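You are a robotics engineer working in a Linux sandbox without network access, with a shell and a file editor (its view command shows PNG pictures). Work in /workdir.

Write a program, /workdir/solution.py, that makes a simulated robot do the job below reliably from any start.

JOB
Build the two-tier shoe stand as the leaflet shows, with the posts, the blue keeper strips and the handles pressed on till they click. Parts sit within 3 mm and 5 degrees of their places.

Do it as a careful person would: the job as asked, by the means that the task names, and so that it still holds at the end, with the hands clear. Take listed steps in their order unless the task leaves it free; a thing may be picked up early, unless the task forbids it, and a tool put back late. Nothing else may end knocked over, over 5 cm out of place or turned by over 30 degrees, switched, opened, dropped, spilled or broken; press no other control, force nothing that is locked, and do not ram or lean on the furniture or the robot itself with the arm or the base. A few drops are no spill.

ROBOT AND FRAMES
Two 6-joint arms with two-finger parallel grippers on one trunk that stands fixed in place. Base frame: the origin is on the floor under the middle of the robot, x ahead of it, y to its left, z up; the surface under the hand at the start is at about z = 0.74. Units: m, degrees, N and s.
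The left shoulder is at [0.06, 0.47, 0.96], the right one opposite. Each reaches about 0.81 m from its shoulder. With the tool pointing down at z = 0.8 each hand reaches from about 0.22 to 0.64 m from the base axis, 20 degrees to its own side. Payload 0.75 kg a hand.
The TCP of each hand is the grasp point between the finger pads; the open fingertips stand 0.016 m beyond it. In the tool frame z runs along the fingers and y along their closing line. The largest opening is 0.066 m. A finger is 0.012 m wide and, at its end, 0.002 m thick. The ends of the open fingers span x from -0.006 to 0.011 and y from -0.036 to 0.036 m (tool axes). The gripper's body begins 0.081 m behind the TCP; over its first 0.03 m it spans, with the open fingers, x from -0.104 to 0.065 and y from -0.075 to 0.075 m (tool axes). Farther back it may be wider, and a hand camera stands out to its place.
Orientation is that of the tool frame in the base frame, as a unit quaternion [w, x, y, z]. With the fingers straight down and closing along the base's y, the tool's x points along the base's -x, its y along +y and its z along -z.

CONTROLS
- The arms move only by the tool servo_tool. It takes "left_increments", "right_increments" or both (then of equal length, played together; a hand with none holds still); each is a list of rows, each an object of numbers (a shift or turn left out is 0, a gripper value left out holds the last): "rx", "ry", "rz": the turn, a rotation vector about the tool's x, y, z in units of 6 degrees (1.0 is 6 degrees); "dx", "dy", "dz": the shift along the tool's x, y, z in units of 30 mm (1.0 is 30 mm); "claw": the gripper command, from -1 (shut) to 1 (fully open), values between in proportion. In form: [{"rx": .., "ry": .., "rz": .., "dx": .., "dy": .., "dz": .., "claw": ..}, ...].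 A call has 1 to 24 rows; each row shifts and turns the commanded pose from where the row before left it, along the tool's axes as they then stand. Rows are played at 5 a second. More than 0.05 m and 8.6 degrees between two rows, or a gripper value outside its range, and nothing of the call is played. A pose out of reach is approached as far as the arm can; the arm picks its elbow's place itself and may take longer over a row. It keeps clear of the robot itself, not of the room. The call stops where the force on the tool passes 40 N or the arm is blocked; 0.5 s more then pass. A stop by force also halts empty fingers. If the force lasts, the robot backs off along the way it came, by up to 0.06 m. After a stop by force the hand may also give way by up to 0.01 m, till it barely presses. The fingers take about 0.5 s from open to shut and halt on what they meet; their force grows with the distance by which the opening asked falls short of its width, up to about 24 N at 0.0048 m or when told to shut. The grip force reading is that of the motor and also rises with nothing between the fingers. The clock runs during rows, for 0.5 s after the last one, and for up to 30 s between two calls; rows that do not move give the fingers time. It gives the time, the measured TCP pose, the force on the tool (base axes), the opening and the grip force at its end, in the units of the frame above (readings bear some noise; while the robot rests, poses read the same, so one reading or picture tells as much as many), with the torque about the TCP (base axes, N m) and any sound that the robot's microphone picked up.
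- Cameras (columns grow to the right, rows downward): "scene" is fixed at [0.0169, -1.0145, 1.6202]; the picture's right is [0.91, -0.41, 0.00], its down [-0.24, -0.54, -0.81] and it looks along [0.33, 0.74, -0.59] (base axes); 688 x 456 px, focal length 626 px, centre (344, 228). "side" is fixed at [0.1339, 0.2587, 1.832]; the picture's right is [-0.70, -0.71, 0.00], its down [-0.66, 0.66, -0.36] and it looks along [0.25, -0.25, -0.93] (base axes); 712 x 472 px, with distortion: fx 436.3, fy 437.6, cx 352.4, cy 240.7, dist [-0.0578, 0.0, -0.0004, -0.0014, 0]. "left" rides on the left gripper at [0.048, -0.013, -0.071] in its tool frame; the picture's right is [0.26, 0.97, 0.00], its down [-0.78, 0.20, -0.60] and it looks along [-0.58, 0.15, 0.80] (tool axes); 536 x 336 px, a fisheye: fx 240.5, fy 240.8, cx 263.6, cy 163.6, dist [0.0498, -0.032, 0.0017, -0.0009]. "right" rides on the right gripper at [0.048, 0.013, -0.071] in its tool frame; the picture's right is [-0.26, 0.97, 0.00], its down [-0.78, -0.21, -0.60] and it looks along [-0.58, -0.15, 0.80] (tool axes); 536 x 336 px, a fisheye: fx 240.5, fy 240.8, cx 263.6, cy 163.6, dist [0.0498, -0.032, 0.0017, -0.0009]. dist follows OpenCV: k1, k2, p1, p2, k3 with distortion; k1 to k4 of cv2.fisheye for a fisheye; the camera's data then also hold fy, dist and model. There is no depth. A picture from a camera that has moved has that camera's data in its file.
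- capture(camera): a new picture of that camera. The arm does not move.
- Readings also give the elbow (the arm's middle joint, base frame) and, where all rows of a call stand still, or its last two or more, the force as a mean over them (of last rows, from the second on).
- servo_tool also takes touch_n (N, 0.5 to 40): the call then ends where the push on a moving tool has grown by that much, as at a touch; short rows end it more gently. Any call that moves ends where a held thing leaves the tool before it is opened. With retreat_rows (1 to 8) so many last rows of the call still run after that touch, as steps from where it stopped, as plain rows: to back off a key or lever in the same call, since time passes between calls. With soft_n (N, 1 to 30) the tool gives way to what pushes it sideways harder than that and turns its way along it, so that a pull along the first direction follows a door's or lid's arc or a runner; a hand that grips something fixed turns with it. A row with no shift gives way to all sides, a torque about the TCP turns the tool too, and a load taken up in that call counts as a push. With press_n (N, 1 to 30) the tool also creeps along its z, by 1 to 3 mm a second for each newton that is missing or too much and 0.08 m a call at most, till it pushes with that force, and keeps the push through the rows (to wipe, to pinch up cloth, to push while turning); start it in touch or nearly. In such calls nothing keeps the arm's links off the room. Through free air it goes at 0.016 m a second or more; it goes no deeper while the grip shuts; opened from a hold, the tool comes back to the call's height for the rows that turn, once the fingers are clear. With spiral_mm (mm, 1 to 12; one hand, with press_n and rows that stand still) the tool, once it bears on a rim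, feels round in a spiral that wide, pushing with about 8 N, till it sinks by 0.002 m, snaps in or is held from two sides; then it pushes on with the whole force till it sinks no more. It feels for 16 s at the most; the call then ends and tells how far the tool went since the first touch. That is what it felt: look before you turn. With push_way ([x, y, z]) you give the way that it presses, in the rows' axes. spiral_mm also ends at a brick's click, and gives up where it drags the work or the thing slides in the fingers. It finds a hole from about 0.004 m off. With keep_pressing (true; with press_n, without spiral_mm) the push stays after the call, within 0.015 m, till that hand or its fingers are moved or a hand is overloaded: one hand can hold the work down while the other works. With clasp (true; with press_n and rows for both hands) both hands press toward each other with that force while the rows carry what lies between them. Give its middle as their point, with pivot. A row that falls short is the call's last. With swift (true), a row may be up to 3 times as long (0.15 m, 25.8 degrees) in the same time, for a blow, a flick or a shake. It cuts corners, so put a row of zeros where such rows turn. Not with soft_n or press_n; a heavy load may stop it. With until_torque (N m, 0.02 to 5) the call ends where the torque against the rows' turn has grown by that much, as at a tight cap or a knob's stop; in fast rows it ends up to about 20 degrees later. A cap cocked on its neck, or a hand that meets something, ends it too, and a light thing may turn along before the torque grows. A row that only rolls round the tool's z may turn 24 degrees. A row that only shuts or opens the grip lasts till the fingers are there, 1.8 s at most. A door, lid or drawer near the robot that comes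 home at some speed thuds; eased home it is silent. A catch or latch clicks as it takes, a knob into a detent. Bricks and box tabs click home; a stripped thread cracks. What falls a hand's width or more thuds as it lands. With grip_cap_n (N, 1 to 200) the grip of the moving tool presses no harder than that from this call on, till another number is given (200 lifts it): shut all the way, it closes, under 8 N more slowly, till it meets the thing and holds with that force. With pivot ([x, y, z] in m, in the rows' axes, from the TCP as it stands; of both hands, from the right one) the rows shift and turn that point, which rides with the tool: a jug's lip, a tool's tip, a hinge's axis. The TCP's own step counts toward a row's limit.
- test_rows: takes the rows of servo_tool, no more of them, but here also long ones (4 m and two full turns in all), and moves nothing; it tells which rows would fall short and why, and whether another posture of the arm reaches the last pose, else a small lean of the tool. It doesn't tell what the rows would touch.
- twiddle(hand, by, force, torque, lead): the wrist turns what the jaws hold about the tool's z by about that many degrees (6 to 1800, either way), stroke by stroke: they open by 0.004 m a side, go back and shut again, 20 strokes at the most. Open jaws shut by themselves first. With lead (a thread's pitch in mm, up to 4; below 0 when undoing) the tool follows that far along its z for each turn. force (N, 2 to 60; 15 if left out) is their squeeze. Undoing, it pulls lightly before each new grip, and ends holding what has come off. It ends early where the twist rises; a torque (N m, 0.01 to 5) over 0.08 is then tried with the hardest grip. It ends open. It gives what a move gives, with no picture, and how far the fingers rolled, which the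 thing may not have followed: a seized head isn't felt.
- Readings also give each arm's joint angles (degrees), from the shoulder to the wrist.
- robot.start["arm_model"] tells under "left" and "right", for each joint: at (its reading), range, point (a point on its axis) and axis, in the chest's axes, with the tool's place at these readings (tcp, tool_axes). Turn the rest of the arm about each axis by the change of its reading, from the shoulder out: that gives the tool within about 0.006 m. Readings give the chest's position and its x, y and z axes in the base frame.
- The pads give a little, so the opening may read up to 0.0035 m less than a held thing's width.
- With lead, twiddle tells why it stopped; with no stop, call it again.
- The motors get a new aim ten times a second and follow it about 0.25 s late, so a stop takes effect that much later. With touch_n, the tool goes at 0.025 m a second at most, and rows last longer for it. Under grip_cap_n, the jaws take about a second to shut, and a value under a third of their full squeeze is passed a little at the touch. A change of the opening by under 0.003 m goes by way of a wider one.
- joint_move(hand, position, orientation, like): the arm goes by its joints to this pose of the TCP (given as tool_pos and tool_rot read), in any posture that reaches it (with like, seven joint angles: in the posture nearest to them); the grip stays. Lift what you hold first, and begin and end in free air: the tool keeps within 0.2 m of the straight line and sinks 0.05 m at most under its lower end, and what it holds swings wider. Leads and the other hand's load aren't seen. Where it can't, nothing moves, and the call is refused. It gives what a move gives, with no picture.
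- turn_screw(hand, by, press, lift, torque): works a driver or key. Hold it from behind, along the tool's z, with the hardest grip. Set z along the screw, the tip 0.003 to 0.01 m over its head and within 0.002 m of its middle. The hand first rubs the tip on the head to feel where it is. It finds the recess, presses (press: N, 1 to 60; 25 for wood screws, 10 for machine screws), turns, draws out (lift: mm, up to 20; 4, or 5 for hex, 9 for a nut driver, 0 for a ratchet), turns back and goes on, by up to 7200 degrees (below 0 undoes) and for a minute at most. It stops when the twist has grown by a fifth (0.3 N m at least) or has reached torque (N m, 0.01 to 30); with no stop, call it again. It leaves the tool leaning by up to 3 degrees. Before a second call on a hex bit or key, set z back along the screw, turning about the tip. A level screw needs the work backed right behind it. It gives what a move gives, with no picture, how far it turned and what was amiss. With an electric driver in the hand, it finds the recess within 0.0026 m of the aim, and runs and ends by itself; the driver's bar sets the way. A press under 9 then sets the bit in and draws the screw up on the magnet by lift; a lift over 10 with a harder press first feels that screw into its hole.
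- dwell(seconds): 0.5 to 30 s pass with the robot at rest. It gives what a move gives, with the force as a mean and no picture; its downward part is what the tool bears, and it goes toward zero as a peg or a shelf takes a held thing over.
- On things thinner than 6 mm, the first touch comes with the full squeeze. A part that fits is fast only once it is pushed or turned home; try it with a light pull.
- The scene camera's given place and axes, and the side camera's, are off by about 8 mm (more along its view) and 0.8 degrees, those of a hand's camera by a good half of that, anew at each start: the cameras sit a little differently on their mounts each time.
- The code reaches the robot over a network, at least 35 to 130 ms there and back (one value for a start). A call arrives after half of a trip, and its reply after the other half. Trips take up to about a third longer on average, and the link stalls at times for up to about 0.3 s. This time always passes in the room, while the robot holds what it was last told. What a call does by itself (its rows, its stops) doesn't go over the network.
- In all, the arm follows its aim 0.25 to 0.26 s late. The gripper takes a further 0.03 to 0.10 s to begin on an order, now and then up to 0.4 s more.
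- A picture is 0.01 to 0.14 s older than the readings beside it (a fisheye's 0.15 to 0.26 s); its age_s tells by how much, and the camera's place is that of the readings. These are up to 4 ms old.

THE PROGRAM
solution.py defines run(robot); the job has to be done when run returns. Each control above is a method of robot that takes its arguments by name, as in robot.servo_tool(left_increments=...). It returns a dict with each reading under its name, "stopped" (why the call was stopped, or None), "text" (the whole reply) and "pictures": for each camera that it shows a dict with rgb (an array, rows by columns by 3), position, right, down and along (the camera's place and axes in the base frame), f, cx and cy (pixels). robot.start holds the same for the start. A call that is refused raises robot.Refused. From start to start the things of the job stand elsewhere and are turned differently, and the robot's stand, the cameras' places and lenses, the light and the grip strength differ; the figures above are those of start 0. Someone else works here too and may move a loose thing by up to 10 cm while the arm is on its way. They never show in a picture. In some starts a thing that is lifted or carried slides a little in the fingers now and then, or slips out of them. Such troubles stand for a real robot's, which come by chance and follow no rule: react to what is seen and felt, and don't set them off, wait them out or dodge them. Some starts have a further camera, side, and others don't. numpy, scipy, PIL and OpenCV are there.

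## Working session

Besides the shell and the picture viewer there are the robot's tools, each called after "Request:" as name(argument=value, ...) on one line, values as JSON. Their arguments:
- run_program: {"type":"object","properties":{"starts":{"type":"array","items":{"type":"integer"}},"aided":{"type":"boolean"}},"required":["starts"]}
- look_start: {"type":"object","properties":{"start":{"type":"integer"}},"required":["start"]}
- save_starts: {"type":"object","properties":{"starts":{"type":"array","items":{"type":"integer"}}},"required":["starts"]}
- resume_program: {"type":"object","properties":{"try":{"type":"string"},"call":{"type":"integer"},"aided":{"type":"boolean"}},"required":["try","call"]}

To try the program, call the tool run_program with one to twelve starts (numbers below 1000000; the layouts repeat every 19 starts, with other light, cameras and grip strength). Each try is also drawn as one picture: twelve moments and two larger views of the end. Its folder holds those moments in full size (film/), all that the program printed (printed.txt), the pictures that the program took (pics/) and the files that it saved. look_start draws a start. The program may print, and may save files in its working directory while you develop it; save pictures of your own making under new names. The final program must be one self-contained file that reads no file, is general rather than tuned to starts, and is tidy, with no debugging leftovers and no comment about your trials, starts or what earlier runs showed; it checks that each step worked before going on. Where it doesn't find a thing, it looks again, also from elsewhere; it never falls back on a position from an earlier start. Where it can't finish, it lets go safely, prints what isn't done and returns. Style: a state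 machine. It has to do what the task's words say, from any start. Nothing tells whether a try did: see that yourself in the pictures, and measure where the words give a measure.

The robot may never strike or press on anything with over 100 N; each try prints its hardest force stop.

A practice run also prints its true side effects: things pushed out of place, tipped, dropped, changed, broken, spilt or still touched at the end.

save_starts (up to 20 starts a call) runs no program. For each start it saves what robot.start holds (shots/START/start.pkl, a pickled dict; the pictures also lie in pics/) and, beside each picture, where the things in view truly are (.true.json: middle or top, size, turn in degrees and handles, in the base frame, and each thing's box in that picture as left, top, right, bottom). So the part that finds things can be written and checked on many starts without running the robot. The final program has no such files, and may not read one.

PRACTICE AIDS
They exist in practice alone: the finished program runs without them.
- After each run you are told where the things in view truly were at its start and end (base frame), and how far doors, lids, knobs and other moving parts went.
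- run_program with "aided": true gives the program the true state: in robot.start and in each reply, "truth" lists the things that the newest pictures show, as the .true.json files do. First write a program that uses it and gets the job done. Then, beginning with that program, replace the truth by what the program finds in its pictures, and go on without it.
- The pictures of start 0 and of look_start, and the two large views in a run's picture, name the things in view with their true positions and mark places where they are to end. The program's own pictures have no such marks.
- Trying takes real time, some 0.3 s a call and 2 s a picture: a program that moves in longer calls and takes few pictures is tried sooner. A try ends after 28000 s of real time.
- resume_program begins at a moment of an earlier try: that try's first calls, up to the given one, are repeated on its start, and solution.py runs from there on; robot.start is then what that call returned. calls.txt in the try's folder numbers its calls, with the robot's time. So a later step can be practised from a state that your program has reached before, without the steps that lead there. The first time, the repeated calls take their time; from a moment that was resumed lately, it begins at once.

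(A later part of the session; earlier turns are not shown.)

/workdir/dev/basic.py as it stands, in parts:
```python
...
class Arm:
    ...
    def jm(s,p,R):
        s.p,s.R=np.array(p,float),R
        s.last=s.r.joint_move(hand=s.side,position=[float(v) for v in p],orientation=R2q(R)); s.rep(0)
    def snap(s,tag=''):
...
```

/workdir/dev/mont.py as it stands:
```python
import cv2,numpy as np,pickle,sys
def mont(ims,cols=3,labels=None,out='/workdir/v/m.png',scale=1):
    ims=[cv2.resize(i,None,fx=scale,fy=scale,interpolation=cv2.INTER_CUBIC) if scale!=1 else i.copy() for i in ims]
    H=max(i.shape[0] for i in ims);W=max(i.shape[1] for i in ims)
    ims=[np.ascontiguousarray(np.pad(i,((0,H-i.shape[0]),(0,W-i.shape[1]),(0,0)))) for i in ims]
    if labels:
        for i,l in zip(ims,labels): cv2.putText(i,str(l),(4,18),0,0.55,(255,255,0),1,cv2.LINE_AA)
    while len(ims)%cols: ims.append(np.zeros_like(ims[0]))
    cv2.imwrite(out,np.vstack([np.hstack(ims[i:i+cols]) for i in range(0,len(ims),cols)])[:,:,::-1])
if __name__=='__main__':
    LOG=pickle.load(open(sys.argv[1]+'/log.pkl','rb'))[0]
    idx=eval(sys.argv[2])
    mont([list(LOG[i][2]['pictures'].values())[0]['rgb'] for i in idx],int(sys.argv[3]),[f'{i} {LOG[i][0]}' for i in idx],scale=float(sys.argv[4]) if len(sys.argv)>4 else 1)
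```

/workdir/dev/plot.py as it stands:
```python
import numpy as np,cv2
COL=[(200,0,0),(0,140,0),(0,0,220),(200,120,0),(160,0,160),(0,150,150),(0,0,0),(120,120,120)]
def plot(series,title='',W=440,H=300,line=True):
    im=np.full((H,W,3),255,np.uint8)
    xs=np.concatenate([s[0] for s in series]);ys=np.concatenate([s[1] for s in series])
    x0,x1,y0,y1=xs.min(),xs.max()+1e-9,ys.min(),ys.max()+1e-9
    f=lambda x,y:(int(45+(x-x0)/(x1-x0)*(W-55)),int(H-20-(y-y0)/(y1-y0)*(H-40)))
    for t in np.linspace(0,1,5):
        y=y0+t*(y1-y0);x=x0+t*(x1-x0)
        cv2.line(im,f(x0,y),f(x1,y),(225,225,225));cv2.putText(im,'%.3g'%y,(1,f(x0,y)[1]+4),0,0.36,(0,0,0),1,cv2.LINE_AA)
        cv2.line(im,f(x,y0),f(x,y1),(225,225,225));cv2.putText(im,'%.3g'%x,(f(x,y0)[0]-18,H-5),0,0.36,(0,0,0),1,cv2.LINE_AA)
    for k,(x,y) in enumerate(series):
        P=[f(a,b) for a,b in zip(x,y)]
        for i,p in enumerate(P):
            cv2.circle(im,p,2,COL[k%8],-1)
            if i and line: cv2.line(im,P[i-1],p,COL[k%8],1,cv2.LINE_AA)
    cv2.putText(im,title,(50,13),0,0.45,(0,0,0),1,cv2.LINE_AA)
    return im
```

View /workdir/v/m.png

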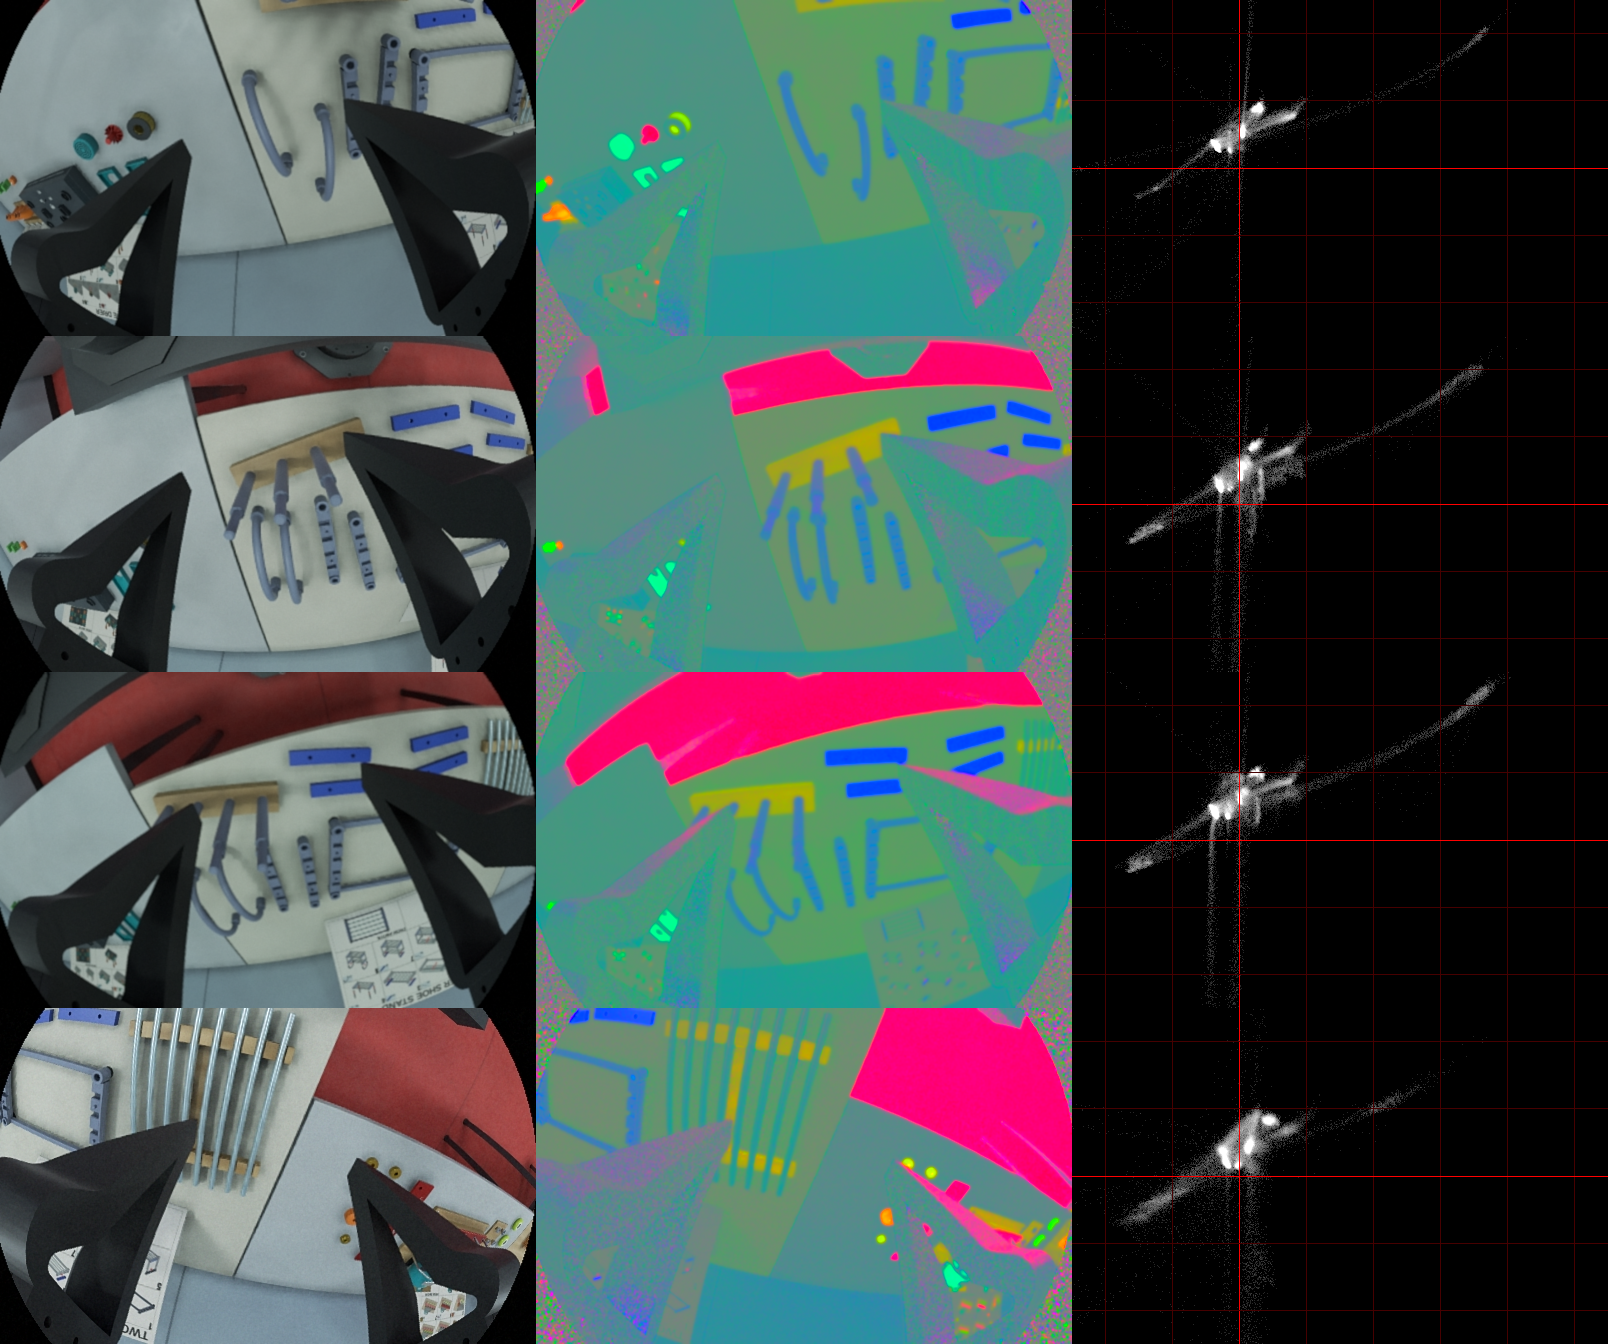

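```bash
mkdir -p /workdir/src; cd /workdir/src; cat > a_geom.py <<'EOF'
"""Builds the two-tier shoe stand with two arms and their hand cameras."""
import itertools

import cv2
import numpy as np
from scipy.spatial.transform import Rotation

TABLE = 0.74
X, Y, Z = np.eye(3)
MM = 0.001
DEG = np.pi / 180


# ------------------------------------------------------------------ geometry

def turn(vector):
    """Rotation matrix of a rotation vector."""
    return cv2.Rodrigues(np.asarray(vector, float))[0]


def turn_vector(rot):
    return Rotation.from_matrix(rot).as_rotvec()


def pose(position=(0, 0, 0), rot=None):
    result = np.eye(4)
    result[:3, 3] = position
    if rot is not None:
        result[:3, :3] = rot
    return result


def flat_pose(x, y, yaw, z=TABLE):
    return pose((x, y, z), turn(Z * yaw))


def yaw_of(T):
    return np.arctan2(T[1, 0], T[0, 0])


def inverse(T):
    return pose(-T[:3, :3].T @ T[:3, 3], T[:3, :3].T)


def apply(T, points):
    return np.asarray(points) @ T[:3, :3].T + T[:3, 3]


def shifted(T, shift):
    return pose(T[:3, 3] + shift, T[:3, :3])


def nudged(T, step):
    """T shifted by step[:3] and turned about its own origin by step[3:]."""
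    return pose(T[:3, 3] + step[:3], turn(step[3:]) @ T[:3, :3])


def difference(A, B):
    """The step that nudges B onto A."""
    return np.r_[A[:3, 3] - B[:3, 3], turn_vector(A[:3, :3] @ B[:3, :3].T)]


def norm(v):
    return np.sqrt(np.sum(np.square(v), axis=-1))


def unit(v):
    return v / np.maximum(norm(v), 1e-12)[..., None]


def skew(v):
    return np.array([[0, -v[2], v[1]], [v[2], 0, -v[0]], [-v[1], v[0], 0]])


def spaced(a, b, step):
    """Points about one step apart between a and b, the ends left out."""
    a, b = np.asarray(a, float), np.asarray(b, float)
    count = max(1, int(round(norm(b - a) / step)))
    return a + np.outer((np.arange(count) + 0.5) / count, b - a)


EOF
cat > b_shapes.py <<'EOF'
# ------------------------------------------------------------- part drawings

class Shape:
    """A solid made of boxes and cylinders, with the edges that a camera sees of it."""

    def __init__(self, name, colour, boxes=(), cylinders=(), tube=None, holes=(), step=2.5 * MM):
        self.name, self.colour, self.step = name, colour, step
        self.boxes = np.array([np.sort(box, axis=0) for box in boxes], float).reshape(-1, 2, 3)
        rounds = list(cylinders)
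        if tube is not None:
            rounds += [(a, b, tube[1]) for a, b in zip(tube[0], tube[0][1:])]
        self.starts = np.array([c[0] for c in rounds], float).reshape(-1, 3)
        self.ends = np.array([c[1] for c in rounds], float).reshape(-1, 3)
        self.radii = np.array([c[2] for c in rounds], float)
        self.lengths = norm(self.ends - self.starts)
        self.axes = unit(self.ends - self.starts)
        self.edges = self._sharp_edges(len(cylinders), holes)
        spine = [np.r_[p, axis, r] for a, b, axis, r in zip(self.starts, self.ends, self.axes, self.radii)
                 for p in spaced(a, b, step)]
        self.spine = np.array(spine).reshape(-1, 7)

    def contains(self, points):
        points = points[:, None]
        in_box = ((points > self.boxes[:, 0]) & (points < self.boxes[:, 1])).all(2).any(1)
        along = ((points - self.starts) * self.axes).sum(2)
        across = norm(points - self.starts - along[..., None] * self.axes)
        return in_box | ((along > 0) & (along < self.lengths) & (across < self.radii)).any(1)

    def _ring(self, axis, radius):
        u = unit(np.cross(axis, X if abs(axis[0]) < 0.9 else Y))
        angles = np.linspace(0, 2 * np.pi, max(12, int(3 * np.pi * radius / self.step)), endpoint=False)
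        return np.outer(np.cos(angles), u) + np.outer(np.sin(angles), np.cross(axis, u))

    def _sharp_edges(self, capped, holes):
        """Rows of a point, the normals of the two faces that meet there, and a flag for a hole's rim."""
        rows = []
        for box in self.boxes:
            for axis, s, t in itertools.product(range(3), (0, 1), (0, 1)):
                i, j = (axis + 1) % 3, (axis + 2) % 3
                a, b = box.copy()
                a[i] = b[i] = box[s, i]
                a[j] = b[j] = box[t, j]
                faces = np.r_[np.eye(3)[i] * (2 * s - 1), np.eye(3)[j] * (2 * t - 1)]
                rows += [np.r_[p, faces, 0] for p in spaced(a, b, self.step)]
        for k in range(capped):
            for centre, sign in ((self.starts[k], -1), (self.ends[k], 1)):
                rows += [np.r_[centre + out * self.radii[k], self.axes[k] * sign, out, 0]
                         for out in self._ring(self.axes[k], self.radii[k])]
        rows = np.array(rows)
        aside = (rows[:, 3:6] - rows[:, 6:9]) * 0.2 * MM
        rows = list(rows[~self.contains(rows[:, :3] + aside) & ~self.contains(rows[:, :3] - aside)])
        for centre, axis, radius in holes:
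            rows += [np.r_[centre + out * radius, axis, -out, 1] for out in self._ring(axis, radius)]
        return np.array(rows)

    def outline(self, eye):
        """Edge points that face the eye, their tangents, their outward ways and their kinds."""
        point, first, second, hole = np.split(self.edges, (3, 6, 9), axis=1)
        sight = unit(eye - point)
        front = np.c_[(first * sight).sum(1), (second * sight).sum(1)]
        hole = hole[:, 0] > 0
        kind = np.where(hole, HOLE, np.where(front.min(1) <= 0, CONTOUR, CREASE))
        keep = np.where(hole, front[:, 0] > 0.3, np.where(kind == CONTOUR, front.max(1) > 0, front.min(1) > 0.2))
        centre, axis, radius = np.split(self.spine, (3, 6), axis=1)
        away = eye - centre
        away -= (away * axis).sum(1, keepdims=True) * axis
        cosine = np.minimum(radius / np.maximum(norm(away), 1e-9)[:, None], 1)
        side = np.cross(axis, unit(away)) * np.sqrt(1 - cosine ** 2)
        out = np.vstack([unit(away) * cosine + side, unit(away) * cosine - side])
        return (np.vstack([point[keep], np.tile(centre, (2, 1)) + out * np.tile(radius, (2, 1))]),
                np.vstack([np.cross(first, second)[keep], axis, axis]),
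                np.vstack([unit(first + second)[keep], out]),
                np.r_[kind[keep], np.full(len(out), CONTOUR)])

    def depth(self, eye, rays):
        """How far each ray from the eye runs before it meets the solid."""
        result = np.full(len(rays), np.inf)
        with np.errstate(divide="ignore", invalid="ignore"):
            if len(self.boxes):
                enter, leave = 0.0, np.inf
                for k in range(3):
                    a, b = ((self.boxes[:, s, k] - eye[k]) / rays[:, k, None] for s in (0, 1))
                    enter, leave = np.maximum(enter, np.minimum(a, b)), np.minimum(leave, np.maximum(a, b))
                result = np.where(enter < leave, enter, np.inf).min(1)
            if len(self.radii):
                height = ((eye - self.starts) * self.axes).sum(1)
                offset = eye - self.starts - height[:, None] * self.axes
                slope = rays @ self.axes.T
                a, b = 1 - slope ** 2, rays @ offset.T
                root = np.sqrt(b * b - a * (norm(offset) ** 2 - self.radii ** 2))
                low, high = -height / slope, (self.lengths - height) / slope
                enter = np.maximum(np.maximum((-b - root) / a, np.minimum(low, high)), 0)
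                leave = np.minimum((-b + root) / a, np.maximum(low, high))
                result = np.minimum(result, np.where(enter < leave, enter, np.inf).min(1))
        return result


CONTOUR, CREASE, HOLE = range(3)
EOF
cat > ../dev/pshapes.py <<'EOF'
D=dict(sx=90,sy=155,ring_r=12,ring_h=24,bar_w=11,bar_h=22,bar_lo=0,wall=8,floor=11,notch=5.75,n1=18,n2=54,pin_x=36,pin_y=0,pin_r=2.5,pin_h=28,bar_end=80,lift=10,
       fring_lo=5,fring_h=34,fbar_lo=10,rail_x=90,rail_w=5,rail_lo=10,rail_hi=20,foot_r=11,
       st_l=70,st_w=11,st_h=8,st_hole=3.2,st_hx=36,
       post_r=9,sp_r=6,post_a=18,post_b=142,post_h=183.6,
       h_r=9,h_sock=24,h_sr=12,h_z0=24,h_b=66,h_a=90,rod_r=5,rod_l=162)
def make(D):
    d=type('d',(),{k:v*MM for k,v in D.items()})
    def side(y0,z0,s,lo):
        B=[[(-d.bar_end,y0-d.bar_w,lo),(d.bar_end,y0+d.bar_w,z0+d.floor)],[(-d.bar_end,y0+s*d.wall,z0+d.floor),(d.bar_end,y0+s*d.bar_w,z0+d.bar_h)]]
        e=[-d.bar_end]+[n+k*d.notch for n in (-d.n2,-d.n1,d.n1,d.n2) for k in (-1,1)]+[d.bar_end]
        B+=[[(a,y0-s*d.bar_w,z0+d.floor),(b,y0+s*d.wall,z0+d.bar_h)] for a,b in zip(e[::2],e[1::2])]
        C=[((k*d.pin_x,y0+s*d.pin_y,z0+d.bar_h),(k*d.pin_x,y0+s*d.pin_y,z0+d.pin_h),d.pin_r) for k in (-1,1)]
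        return B,C
    S={}
    B,C=side(0,0,1,d.bar_lo)
    S['bar']=Shape('bar','grey',B,C+[((k*d.sx,0,0),(k*d.sx,0,d.ring_h),d.ring_r) for k in (-1,1)])
    B1,C1=side(d.sy,d.lift,1,d.fbar_lo);B2,C2=side(-d.sy,d.lift,-1,d.fbar_lo)
    rails=[[(k*d.rail_x-d.rail_w,-d.sy,d.rail_lo),(k*d.rail_x+d.rail_w,d.sy,d.rail_hi)] for k in (-1,1)]
    S['frame']=Shape('frame','grey',B1+B2+rails,C1+C2+[((k*d.sx,l*d.sy,d.fring_lo),(k*d.sx,l*d.sy,d.fring_h),d.ring_r) for k in (-1,1) for l in (-1,1)],step=3*MM)
    S['strip']=Shape('strip','blue',[[(-d.st_l,-d.st_w,0),(d.st_l,d.st_w,d.st_h)]],holes=[(np.array([k*d.st_hx,0,d.st_h]),Z,d.st_hole) for k in (-1,1)])
    S['post']=Shape('post','grey',cylinders=[(Z*0,Z*d.post_a,d.sp_r),(Z*d.post_a,Z*d.post_b,d.post_r),(Z*d.post_b,Z*d.post_h,d.sp_r)])
    t=np.linspace(0,np.pi,25)
    S['handle']=Shape('handle','grey',cylinders=[((k*d.sx,0,0),(k*d.sx,0,d.h_sock),d.h_sr) for k in (-1,1)],tube=(np.c_[d.h_a*np.cos(t),0*t,d.h_z0+d.h_b*np.sin(t)],d.h_r))
    S['rod']=Shape('rod','steel',cylinders=[(-X*d.rod_l,X*d.rod_l,d.rod_r)],step=3*MM)
    return S
EOF
cat > c_vision.py <<'EOF'
# -------------------------------------------------------------------- vision

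BLUENESS = {"wood": -0.5, "table": 0.0, "steel": 0.19, "grey": 0.36, "blue": 1.15}
COLOURS = list(BLUENESS)


class Part:
    """A thing of known shape at an estimated pose T."""

    def __init__(self, shape, T):
        self.shape, self.T = shape, T


def ramp(value, start, end):
    return np.clip((value - start) / (end - start), 0, 1)


def sample(image, pixels, outside=0.0):
    """Bilinear samples of an image at an array of (column, row) places."""
    flat = np.asarray(pixels, np.float32).reshape(-1, 2)
    padded = np.zeros((len(flat) // 1024 + 1, 1024, 2), np.float32)
    padded.reshape(-1, 2)[:len(flat)] = flat
    values = cv2.remap(image, padded, None, cv2.INTER_LINEAR, borderValue=(outside,) * 3)
    return values.reshape(-1, *image.shape[2:])[:len(flat)].reshape(pixels.shape[:-1] + image.shape[2:])


class View:
    """A picture with its lens, its estimated camera pose T and its colour maps."""

    def __init__(self, picture, table_colour=None):
        self.focal = np.array([picture["f"], picture.get("fy", picture["f"])])
        self.centre = np.array([picture["cx"], picture["cy"]]) + CENTRE_SHIFT
        self.fisheye = picture.get("model") == "fisheye"
        self.dist = np.r_[picture.get("dist", ()), np.zeros(5)]
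        axes = np.array([picture["right"], picture["down"], picture["along"]]).T
        self.T = pose(picture["position"], Rotation.from_matrix(axes).as_matrix())
        self.raw = np.asarray(picture["rgb"], np.float32)
        self.table_colour = self._commonest_colour() if table_colour is None else table_colour
        self.rgb = self.raw / self.table_colour.astype(np.float32)
        soft = cv2.GaussianBlur(self.rgb, (0, 0), 0.8) + 0.02
        self.light = soft.mean(2)
        self.blueness = np.log(2 * soft[..., 2] / (soft[..., 0] + soft[..., 1]))
        self.redness = np.log(soft[..., 0] / soft[..., 1])
        self.black = self._black_things()
        self.usable = 1 - cv2.dilate(self.black, np.ones((3, 3), np.uint8)).astype(np.float32)

    def _commonest_colour(self):
        """The colour of the work table: the least blue of the large pale areas."""
        pixels = cv2.blur(self.raw, (5, 5))[::4, ::4].reshape(-1, 3) + 1
        blueness = np.log(2 * pixels[:, 2] / (pixels[:, 0] + pixels[:, 1]))
        pale = (abs(np.log(pixels[:, 0] / pixels[:, 1])) < 0.22) & (abs(blueness) < 0.3)
        pale &= pixels[:, 1] > 0.6 * np.percentile(pixels[:, 1], 90)
        grid = np.arange(-0.3, 0.3, 0.005)
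        counts = (abs(blueness[pale] - grid[:, None]) < 0.015).sum(1)
        first = np.argmax(counts > 0.3 * counts.max())
        peak = grid[first + np.argmax(counts[first:first + 7])]
        return np.median(pixels[pale & (abs(blueness - peak) < 0.02)], axis=0)

    def _black_things(self):
        """Mask of the grippers and the lens's rim."""
        dark = (self.light < 0.2) | ((self.light < 0.45) & (self.blueness < 0.23) & (self.blueness > -0.2))
        dark = cv2.morphologyEx(dark.astype(np.uint8), cv2.MORPH_OPEN, np.ones((3, 3), np.uint8))
        _, labels, stats, _ = cv2.connectedComponentsWithStats(dark)
        large = stats[:, cv2.CC_STAT_AREA] > 600
        large[0] = False
        return cv2.morphologyEx(large[labels].astype(np.uint8), cv2.MORPH_CLOSE, np.ones((5, 5), np.uint8))

    def likeness(self, colour):
        """How much each pixel looks like a material, from 0 to 1."""
        b, r = self.blueness, self.redness
        if colour == "blue":
            return ramp(b, 0.55, 0.75)
        if colour == "wood":
            return ramp(b, -0.2, -0.32) * ramp(r, 0.55, 0.45)
        if colour == "steel":
            return ramp(b, 0.05, 0.12) * ramp(b, 0.36, 0.28) * ramp(r + 0.3 * b, 0.0, -0.025)
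        return ramp(b, 0.14, 0.26) * ramp(b, 0.7, 0.55) * ramp(r + 0.3 * b, -0.07, -0.035)

    def project(self, points, T=None):
        T = self.T if T is None else T
        local = (points - T[:3, 3]) @ T[:3, :3]
        k = self.dist
        if self.fisheye:
            radius = np.maximum(norm(local[..., :2]), 1e-9)
            angle = np.minimum(np.arctan2(radius, local[..., 2]), 1.45)
            s = angle * angle
            scale = angle * (1 + s * (k[0] + s * (k[1] + s * (k[2] + s * k[3])))) / radius
        else:
            depth = np.maximum(local[..., 2], 0.01)
            s = np.minimum((norm(local[..., :2]) / depth) ** 2, 2)
            scale = (1 + s * (k[0] + s * k[1])) / depth
        return local[..., :2] * scale[..., None] * self.focal + self.centre

    def first_hits(self, points, parts):
        """Along the sight lines to the points: distance and colour of the first part met."""
        eye = self.T[:3, 3]
        rays = unit(points - eye)
        depth, colour = np.full(len(rays), np.inf), np.full(len(rays), COLOURS.index("table"))
        for part in parts:
            hit = part.shape.depth(apply(inverse(part.T), eye), rays @ part.T[:3, :3])
            colour[hit < depth] = COLOURS.index(part.shape.colour)
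            depth = np.minimum(depth, hit)
        return depth, colour


class Edges:
    """The edges of one part that one view should show, and where the picture has them."""

    def __init__(self, view, part, scene):
        self.view, self.part = view, part
        eye = view.T[:3, 3]
        point, tangent, out, kind = part.shape.outline(apply(inverse(part.T), eye))
        keep = sample(view.usable, view.project(apply(part.T, point))) > 0.5
        point, tangent, out, kind = point[keep], tangent[keep], out[keep], kind[keep]
        beside = apply(part.T, point + out * 0.5 * MM)
        depth, behind = view.first_hits(beside, scene)
        keep = depth > norm(beside - eye) - 1 * MM
        self.point, self.tangent, self.out, self.kind = point[keep], tangent[keep], out[keep], kind[keep]
        contrast = BLUENESS[part.shape.colour] - np.array(list(BLUENESS.values()))[behind[keep]]
        self.polarity = np.where(self.kind == CONTOUR, np.sign(contrast), 0)

    def search(self, reach):
        """Looks across each edge, up to reach pixels either way, for the step that belongs to it."""
        view, T = self.view, self.part.T
        here = view.project(apply(T, self.point))
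        along = unit(view.project(apply(T, self.point + self.tangent * 0.1 * MM)) - here)
        across = along[:, ::-1] * (1, -1)
        outward = view.project(apply(T, self.point + self.out * 0.1 * MM)) - here
        self.across = across * np.where((across * outward).sum(1) < 0, -1, 1)[:, None]
        offsets = np.arange(-reach - 3, reach + 4)
        line = here[:, None] + offsets[:, None] * self.across[:, None]
        rgb = sum(sample(view.rgb, line + k * along[:, None]) for k in (-1.2, 0, 1.2)) / 3
        clear = sample(view.usable, line) > 0.9
        clear = clear[:, :-6] & clear[:, 3:-3] & clear[:, 6:]
        own = BLUENESS[self.part.shape.colour]
        inside = sample(view.blueness, line)[:, 1:-5]
        matches = abs(inside - own) < 0.08 + 0.3 * abs(own)
        if matches[:, reach].sum() > 10:
            own = np.median(inside[:, reach][matches[:, reach]])
        tinted = (self.polarity != 0)[:, None]
        tint = (rgb[..., 0] + rgb[..., 1]) / 2 - np.exp(-own) * rgb[..., 2]
        signal = np.where(tinted, tint * self.polarity[:, None] / abs(1 - np.exp(-own)), 2 * rgb.mean(2))
        slope = (2 * (signal[:, 3:-1] - signal[:, 1:-3]) + signal[:, 4:] - signal[:, :-4]) / 3
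        slope = np.where(tinted, slope, abs(slope))
        left, middle, right = slope[:, :-2], slope[:, 1:-1], slope[:, 2:]
        valid = (middle >= left) & (middle > right) & (middle > 0.12) & clear
        valid &= np.where(tinted, matches, reach <= 4)
        score = np.where(valid, np.minimum(middle, 0.5) * np.exp(-0.7 * (offsets[3:-3] / reach) ** 2), 0)
        rows, best = np.arange(len(here)), score.argmax(1)
        a, b, c = left[rows, best], middle[rows, best], right[rows, best]
        shift = best - reach + np.clip(0.5 * (c - a) / np.maximum(2 * b - a - c, 1e-6), -0.5, 0.5)
        self.found = score[rows, best] > 0
        self.expected = clear[:, reach] & tinted[:, 0]
        self.seen = here + shift[:, None] * self.across
        self.trust = self.found * np.minimum(b / 0.4, 1) ** 2 * np.where(tinted[:, 0] | (self.kind == HOLE), 1, 0.4)

    def misses(self):
        return ((self.view.project(apply(self.part.T, self.point)) - self.seen) * self.across).sum(1)

    def linearised(self):
        """The misses in pixels, and their derivatives by a nudge of the part and of the camera."""
        world = apply(self.part.T, self.point)
        pixels = self.view.project(world + np.vstack([0 * X, np.eye(3) * 1e-5])[:, None])
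        slope = ((pixels[1:] - pixels[0]) * self.across).sum(2).T / 1e-5
        by_part, by_view = (np.c_[slope, np.cross(world - body.T[:3, 3], slope)] for body in (self.part, self.view))
        return ((pixels[0] - self.seen) * self.across).sum(1), by_part, -by_view


class Prior:
    """The belief that a body keeps its present pose, in the room or on a carrier."""

    def __init__(self, body, spread, carrier=None, axes=None):
        self.body, self.carrier = body, carrier
        self.rest = body.T if carrier is None else inverse(carrier.T) @ body.T
        spread = np.asarray(spread, float)
        self.weight = np.linalg.inv(spread) if spread.ndim == 2 else np.diag(spread ** -2)
        if axes is not None:
            change = np.kron(np.eye(2), axes[:3, :3].T) @ lever(axes[:3, 3] - body.T[:3, 3])
            self.weight = change.T @ self.weight @ change


def lever(arm):
    """Turns a nudge about one origin into the same motion about the origin moved by arm."""
    result = np.eye(6)
    result[:3, 3:] = -skew(arm)
    return result


class Fit:
    """Adjusts the poses that have priors until the parts' edges lie on those of the pictures."""

    def __init__(self, pairs, priors, scene, reaches):
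        self.bodies = list(dict.fromkeys(prior.body for prior in priors))
        self.priors = priors
        scene = list(dict.fromkeys([part for _, part in pairs] + list(scene)))
        for reach in reaches:
            self.edges = [Edges(view, part, scene) for view, part in pairs]
            self.edges = [edges for edges in self.edges if len(edges.point)]
            for edges in self.edges:
                edges.search(reach)
            for width in (0.6, 0.35, 0.25):
                self._improve(max(0.5, reach * width))

    def _slot(self, body):
        start = 6 * self.bodies.index(body)
        return slice(start, start + 6)

    def _improve(self, width):
        size = 6 * len(self.bodies)
        normal, gradient = np.zeros((size, size)), np.zeros(size)
        for edges in self.edges:
            miss, by_part, by_view = edges.linearised()
            weight = edges.trust / (1 + (miss / width) ** 2) ** 2 / (2 * width) ** 2
            terms = [(self._slot(body), slope) for body, slope in ((edges.part, by_part), (edges.view, by_view))
                     if body in self.bodies]
            for row, a in terms:
                gradient[row] += a.T @ (weight * miss)
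                for column, b in terms:
                    normal[row, column] += (a.T * weight) @ b
        self.evidence = normal.copy()
        for prior in self.priors:
            slope = np.zeros((6, size))
            slope[:, self._slot(prior.body)] = np.eye(6)
            rest = prior.rest if prior.carrier is None else prior.carrier.T @ prior.rest
            if prior.carrier in self.bodies:
                slope[:, self._slot(prior.carrier)] = -lever(rest[:3, 3] - prior.carrier.T[:3, 3])
            normal += slope.T @ prior.weight @ slope
            gradient += slope.T @ prior.weight @ difference(prior.body.T, rest)
        self.covariance = np.linalg.inv(normal)
        step = -self.covariance @ gradient
        for body in self.bodies:
            body.T = nudged(body.T, step[self._slot(body)])

    def support(self, part=None, view=None):
        """How many contour points the pictures confirm, and their share of those in sight."""
        good = total = 0
        for edges in self.edges:
            if part in (None, edges.part) and view in (None, edges.view):
                good += np.sum(edges.expected & edges.found & (abs(edges.misses()) < 1))
                total += np.sum(edges.expected)
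        return int(good), good / max(total, 1)

    def spread(self, body):
        return self.covariance[self._slot(body), self._slot(body)]


EOF
cat > ../dev/env.py <<'EOF'
import sys,pickle,time,json,glob,os
sys.path.insert(0,'/workdir/dev')
from mont import mont
from plot import plot
CENTRE_SHIFT=0
for f in ('src/a_geom.py','src/b_shapes.py','src/c_vision.py','dev/pshapes.py'): exec(compile(open('/workdir/'+f).read(),f,'exec'))
np.set_printoptions(linewidth=200,suppress=True,precision=3)
def overlay(view,edges,scale=2):
    im=cv2.resize(np.clip(view.raw*1.3,0,255).astype(np.uint8),None,fx=scale,fy=scale,interpolation=cv2.INTER_CUBIC)
    for e in edges:
        if e.view is not view: continue
        P=(view.project(apply(e.part.T,e.point))+.5)*scale-.5;m=e.misses()
        for p,f,mm,pol in zip(P,e.found,m,e.polarity):
            c=((0,255,0) if pol else (0,255,255)) if f and abs(mm)<1 else ((255,0,0) if pol else (255,150,0))
            cv2.circle(im,(int(round(p[0]*16)),int(round(p[1]*16))),12,c,-1,cv2.LINE_AA,4)
    return im
EOF
cat > /tmp/a.py <<'EOF'
exec(open('/workdir/dev/env.py').read())
S=make(D)
LOG,MOV=pickle.load(open('/workdir/runs/003_start0/log.pkl','rb'))
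ims=[]
for i in (3,4,5,6,9,11):
    v=View(LOG[i][2]['pictures']['left']);T0=v.T
    fr=Part(S['frame'],flat_pose(0.525,0.042,3*DEG))
    t=time.time()
    f=Fit([(v,fr)],[Prior(v,[.01]*3+[.05]*3)],[],(24,16,12,8,4,3,2))
    print(i,v.table_colour,f.support(),difference(v.T,T0)/[MM,MM,MM,DEG,DEG,DEG],time.time()-t)
    ims.append(overlay(v,f.edges))
mont(ims,2,scale=0.9)
EOF
python3 /tmp/a.py
```

```text
3 [124.   135.48 124.92] (297, np.float64(0.6213389121338913)) [-2.404  8.392  1.104 -1.119 -0.012 -2.788] 0.09273195266723633
4 [123.6  135.84 124.96] (330, np.float64(0.88)) [-14.46    5.477 -17.223   0.19   -4.908  -2.686] 0.05336713790893555
5 [112.52 124.   114.02] (281, np.float64(0.8920634920634921)) [ -7.465   7.312 -13.409  -0.31   -3.543  -2.707] 0.05503487586975098
6 [131.86 144.78 133.64] (114, np.float64(0.8636363636363636)) [ 1.34   8.03  -9.515 -0.463 -1.445 -2.668] 0.045022010803222656
9 [131.36 143.42 132.5 ] (243, np.float64(0.525974025974026)) [11.423  2.818 -2.308 -1.189  0.009 -2.677] 0.08570456504821777
11 [122.76 134.8  124.56] (401, np.float64(0.7696737044145874)) [ 7.312  1.691 -3.034 -0.676 -1.079 -2.524] 0.0755915641784668
```

View /workdir/v/m.png

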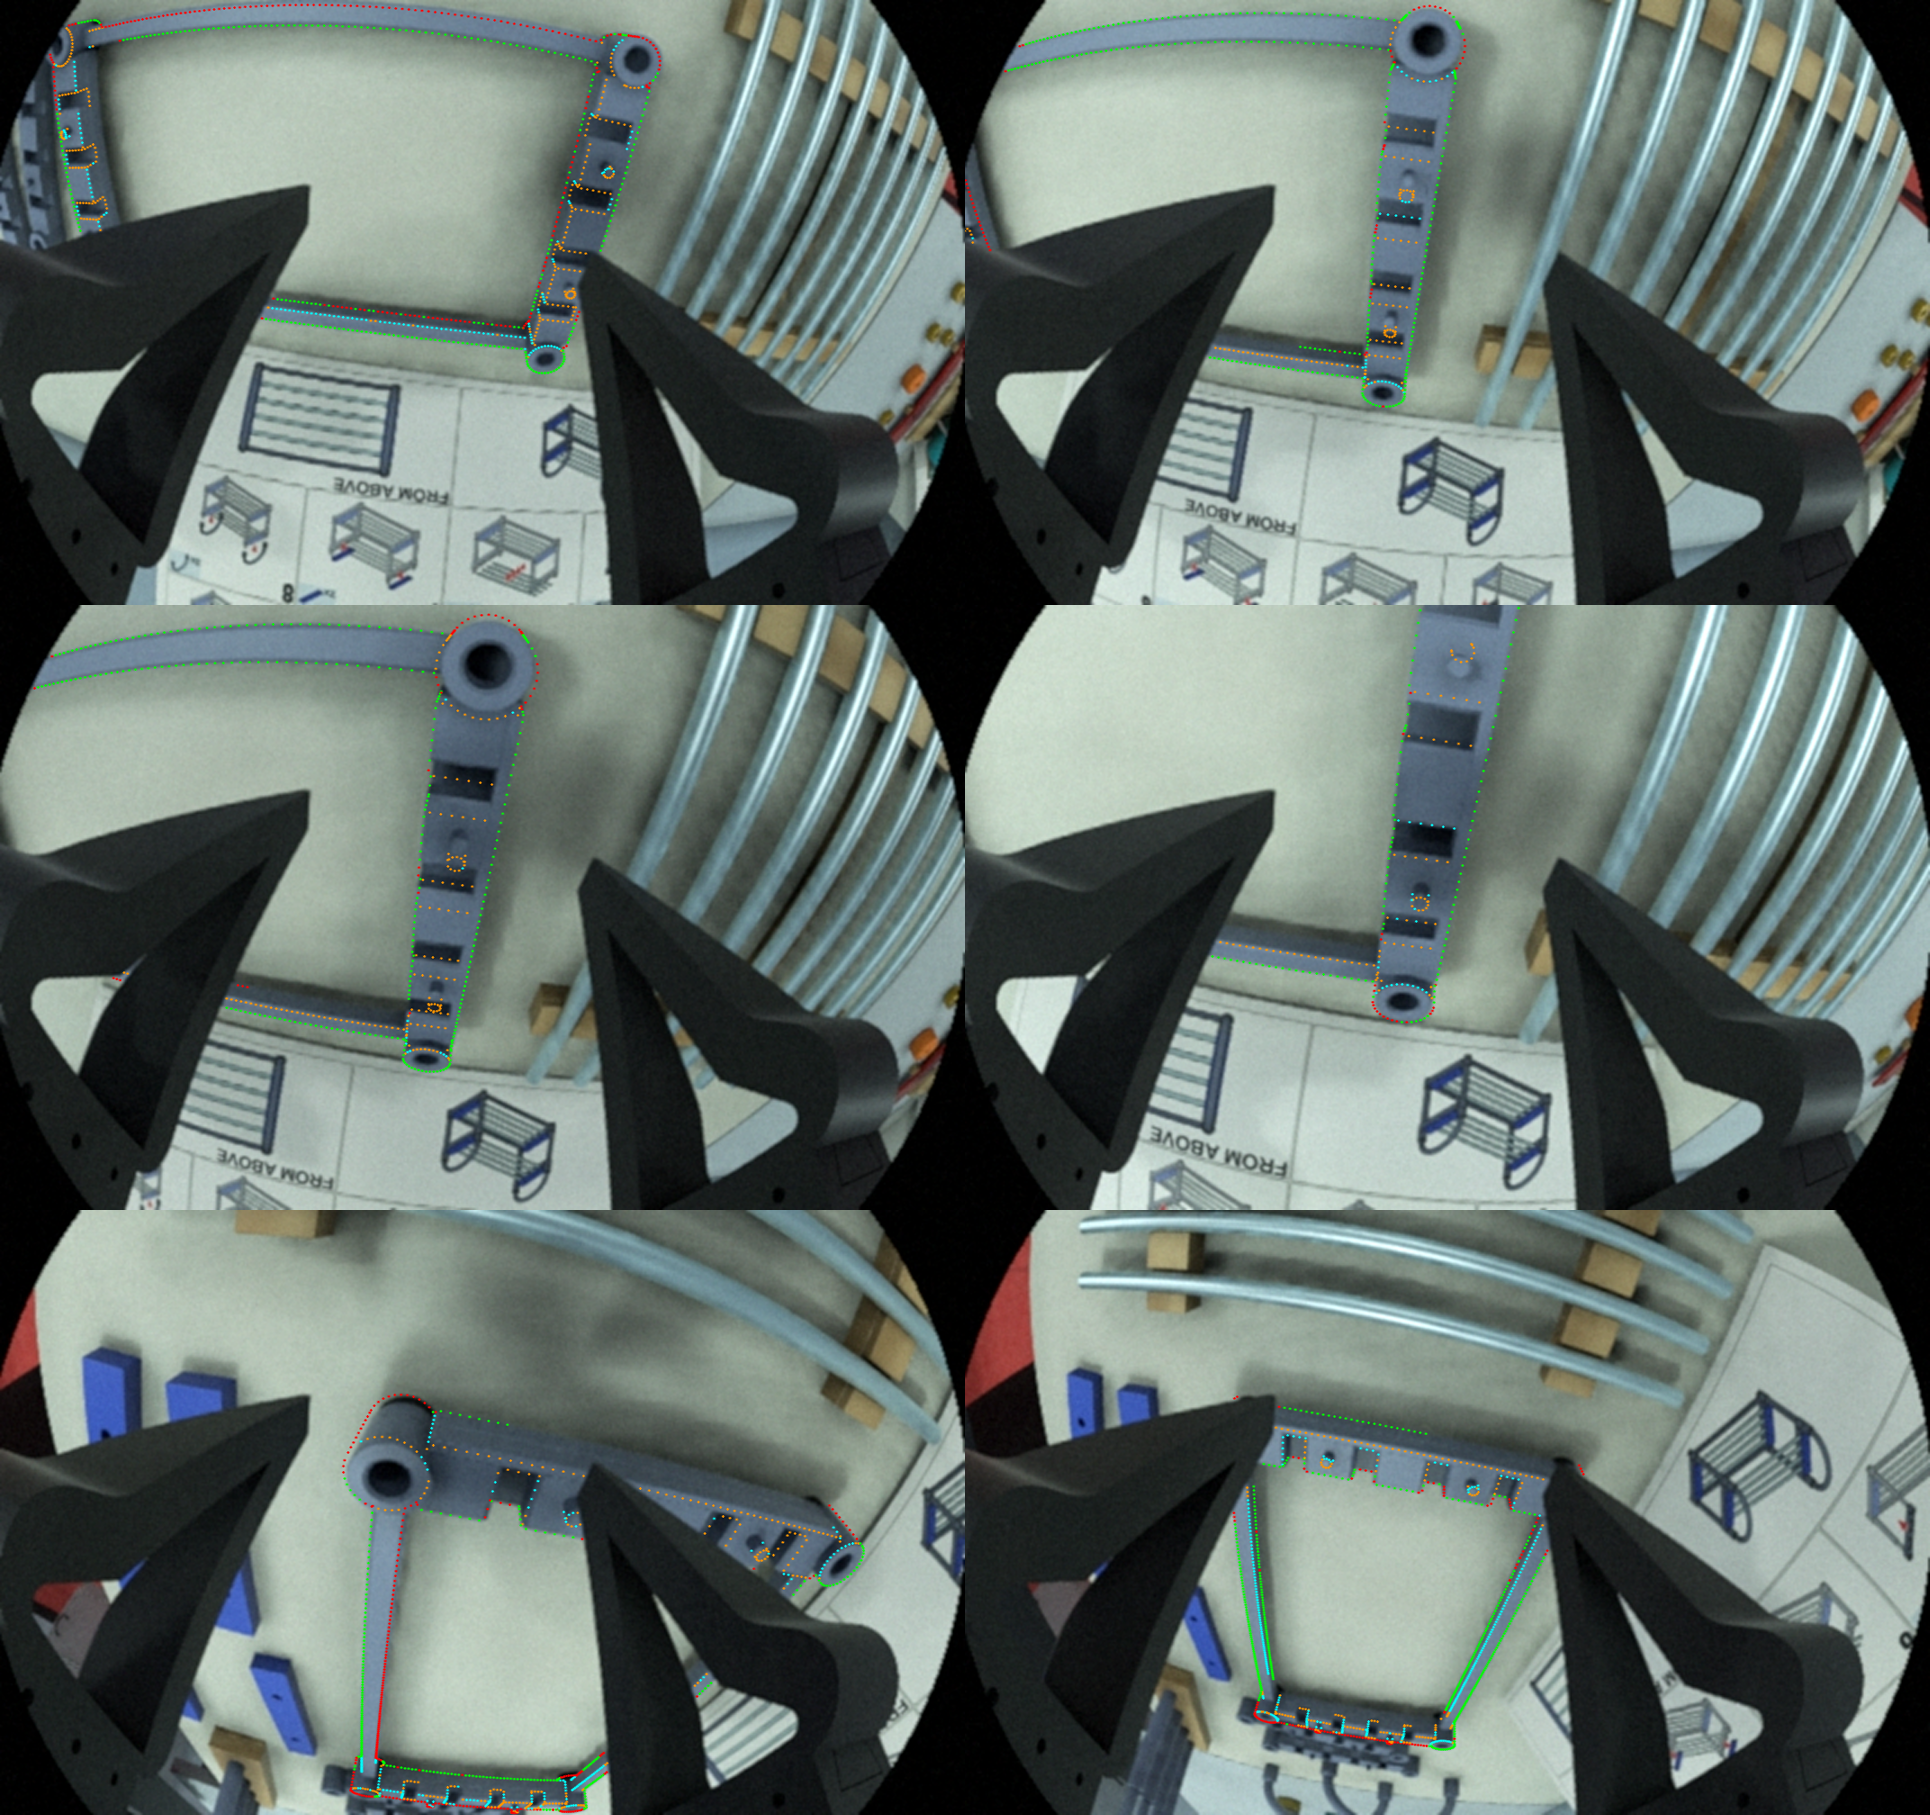

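```bash
cd /workdir/dev; cat > dimfit.py <<'EOF'
from scipy.spatial import cKDTree
def dimstep(D,keys,fits,sig=2.0,width=0.6):
    """one Gauss-Newton step on the dimensions, poses marginalised"""
    S0=make(D);SS=[make({**D,k:D[k]+1e-3}) for k in keys]
    n=len(keys);N=np.eye(n)/sig**2;G=np.zeros(n)
    for f in fits:
        m=6*len(f.bodies);B=np.zeros((m,n));C=np.zeros((n,n));g=np.zeros(n)
        f._improve(width);f._improve(width)
        for e in f.edges:
            miss,bp,bv=e.linearised();w=e.trust/(1+(miss/width)**2)**2/(2*width)**2
            eye=apply(inverse(e.part.T),e.eye);nm=e.part.shape.name
            eye=e.eye_local
            J=np.zeros((len(miss),n))
            key=np.c_[e.point,e.out*1e-4]
            for j,S in enumerate(SS):
                a,b=S[nm],S0[nm]
                if a.edges.shape==b.edges.shape and a.spine.shape==b.spine.shape and np.array_equal(a.edges,b.edges) and np.array_equal(a.spine,b.spine): continue
                o=S[nm].outline(eye);d,i=cKDTree(np.c_[o[0],o[2]*1e-4]).query(key)
                dp=(o[0][i]-e.point)/1e-3;dp[d>5e-6]=0
                J[:,j]=(bp[:,:3]*(dp@e.part.T[:3,:3].T)).sum(1)
            for body,sl in ((e.part,bp),(e.view,bv)):
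                if body in f.bodies: B[f._slot(body)]+=(sl.T*w)@J
            C+=(J.T*w)@J;g+=J.T@(w*miss)
        N+=C-B.T@f.covariance@B;G+=g
    st=-np.linalg.solve(N,G);sd=np.sqrt(np.diag(np.linalg.inv(N)))
    return {**D,**{k:D[k]+np.clip(s,-2,2) for k,s in zip(keys,st)}},dict(zip(keys,sd))
_oi=Edges.__init__
def _ni(self,view,part,scene):
    self.eye=view.T[:3,3].copy();self.eye_local=apply(inverse(part.T),self.eye);_oi(self,view,part,scene)
Edges.__init__=_ni
EOF
sed -i 's/((self.light < 0.45) \& (self.blueness < 0.23) \& (self.blueness > -0.2))/((self.light < 0.36) \& (self.blueness < 0.23) \& (self.blueness > -0.2))/' ../src/c_vision.py
cat > /tmp/a.py <<'EOF'
exec(open('/workdir/dev/env.py').read());exec(open('/workdir/dev/dimfit.py').read())
D.update(rail_w=4,bar_w=12,pin_h=28,bar_h=20,floor=10,fring_h=32,rail_lo=8,rail_hi=20,n1=20,n2=60,pin_x=40)
LOG,MOV=pickle.load(open('/workdir/runs/003_start0/log.pkl','rb'))
views=[View(LOG[i][2]['pictures']['left']) for i in (3,4,5,6,9,11,7,8,10,12,13,14)]
T0=[v.T for v in views]
keys='ring_r bar_w bar_h wall floor notch n1 n2 pin_x pin_y pin_r pin_h fring_lo fbar_lo rail_x rail_w rail_lo rail_hi sy'.split()
for it in range(14):
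    S=make(D);fr=Part(S['frame'],flat_pose(0.525,0.042,3*DEG))
    fits=[]
    for v,T in zip(views,T0):
        cur=v.T;v.T=nudged(T,np.array([0,.006,-.005,-.7*DEG,-1*DEG,-2.7*DEG]));p=Prior(v,[.004]*3+[.02]*3)
        if it>2: v.T=cur
        fits.append(Fit([(v,fr)],[p],[],(16,12,8,4,4) if it<3 else (4,4) if it<9 else (3,2)))
    D,sd=dimstep(D,keys,fits,width=2 if it<6 else 1 if it<9 else .5)
    print([round(f.support()[1],2) for f in fits] if it==13 else np.mean([f.support()[1] for f in fits]))
print(' '.join(f'{k}={D[k]:.2f}({sd[k]:.2f})' for k in keys))
for v,T in zip(views,T0): print(difference(v.T,T)/[MM,MM,MM,DEG,DEG,DEG])
mont([overlay(v,f.edges) for v,f in zip(views,fits)][:6],2,scale=0.9)
EOF
python3 /tmp/a.py
```

```text
0.6296199108229082
0.7389960637836404
0.7694570987590325
0.7720340495521367
0.775839291275855
0.7774558127438191
0.7798673135081168
0.7778656045419011
0.7763678128508352
0.774038444700285
0.7745487565529737
0.7756439086568673
0.774707311459395
[np.float64(0.8), np.float64(0.89), np.float64(0.96), np.float64(0.92), np.float64(0.68), np.float64(0.76), np.float64(0.85), np.float64(0.59), np.float64(0.54), np.float64(0.77), np.float64(0.71), np.float64(0.83)]
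ring_r=11.81(0.06) bar_w=11.99(0.04) bar_h=16.48(0.16) wall=8.02(0.22) floor=5.41(0.38) notch=5.64(0.09) n1=18.10(0.10) n2=62.61(0.60) pin_x=40.36(0.34) pin_y=0.10(0.35) pin_r=1.11(0.28) pin_h=23.92(0.34) fring_lo=-0.42(0.64) fbar_lo=6.80(0.23) rail_x=89.85(0.10) rail_w=5.76(0.04) rail_lo=7.85(0.18) rail_hi=17.64(0.15) sy=155.27(0.30)
[-3.208  8.624 -3.789 -1.014 -0.527 -2.79 ]
[-4.874  7.676 -6.871 -0.529 -1.447 -2.717]
[-2.299  7.942 -5.039 -0.703 -0.749 -2.672]
[-1.414  8.067 -4.984 -0.706 -0.496 -2.601]
[ 9.048  3.324 -5.433 -0.909 -0.661 -2.633]
[ 7.521  3.776 -6.084 -0.883 -1.042 -2.567]
[-2.85   7.694 -5.327 -0.565 -1.002 -2.64 ]
[ 8.606  3.594 -4.967 -0.879 -0.646 -2.491]
[ 9.415  3.884 -5.037 -0.494 -1.348 -2.299]
[ 8.747  4.109 -3.564 -1.025 -0.162 -2.678]
[ 8.568  3.441 -4.557 -0.989 -0.333 -2.662]
[-1.784  8.126 -4.933 -0.868 -0.399 -2.511]
```

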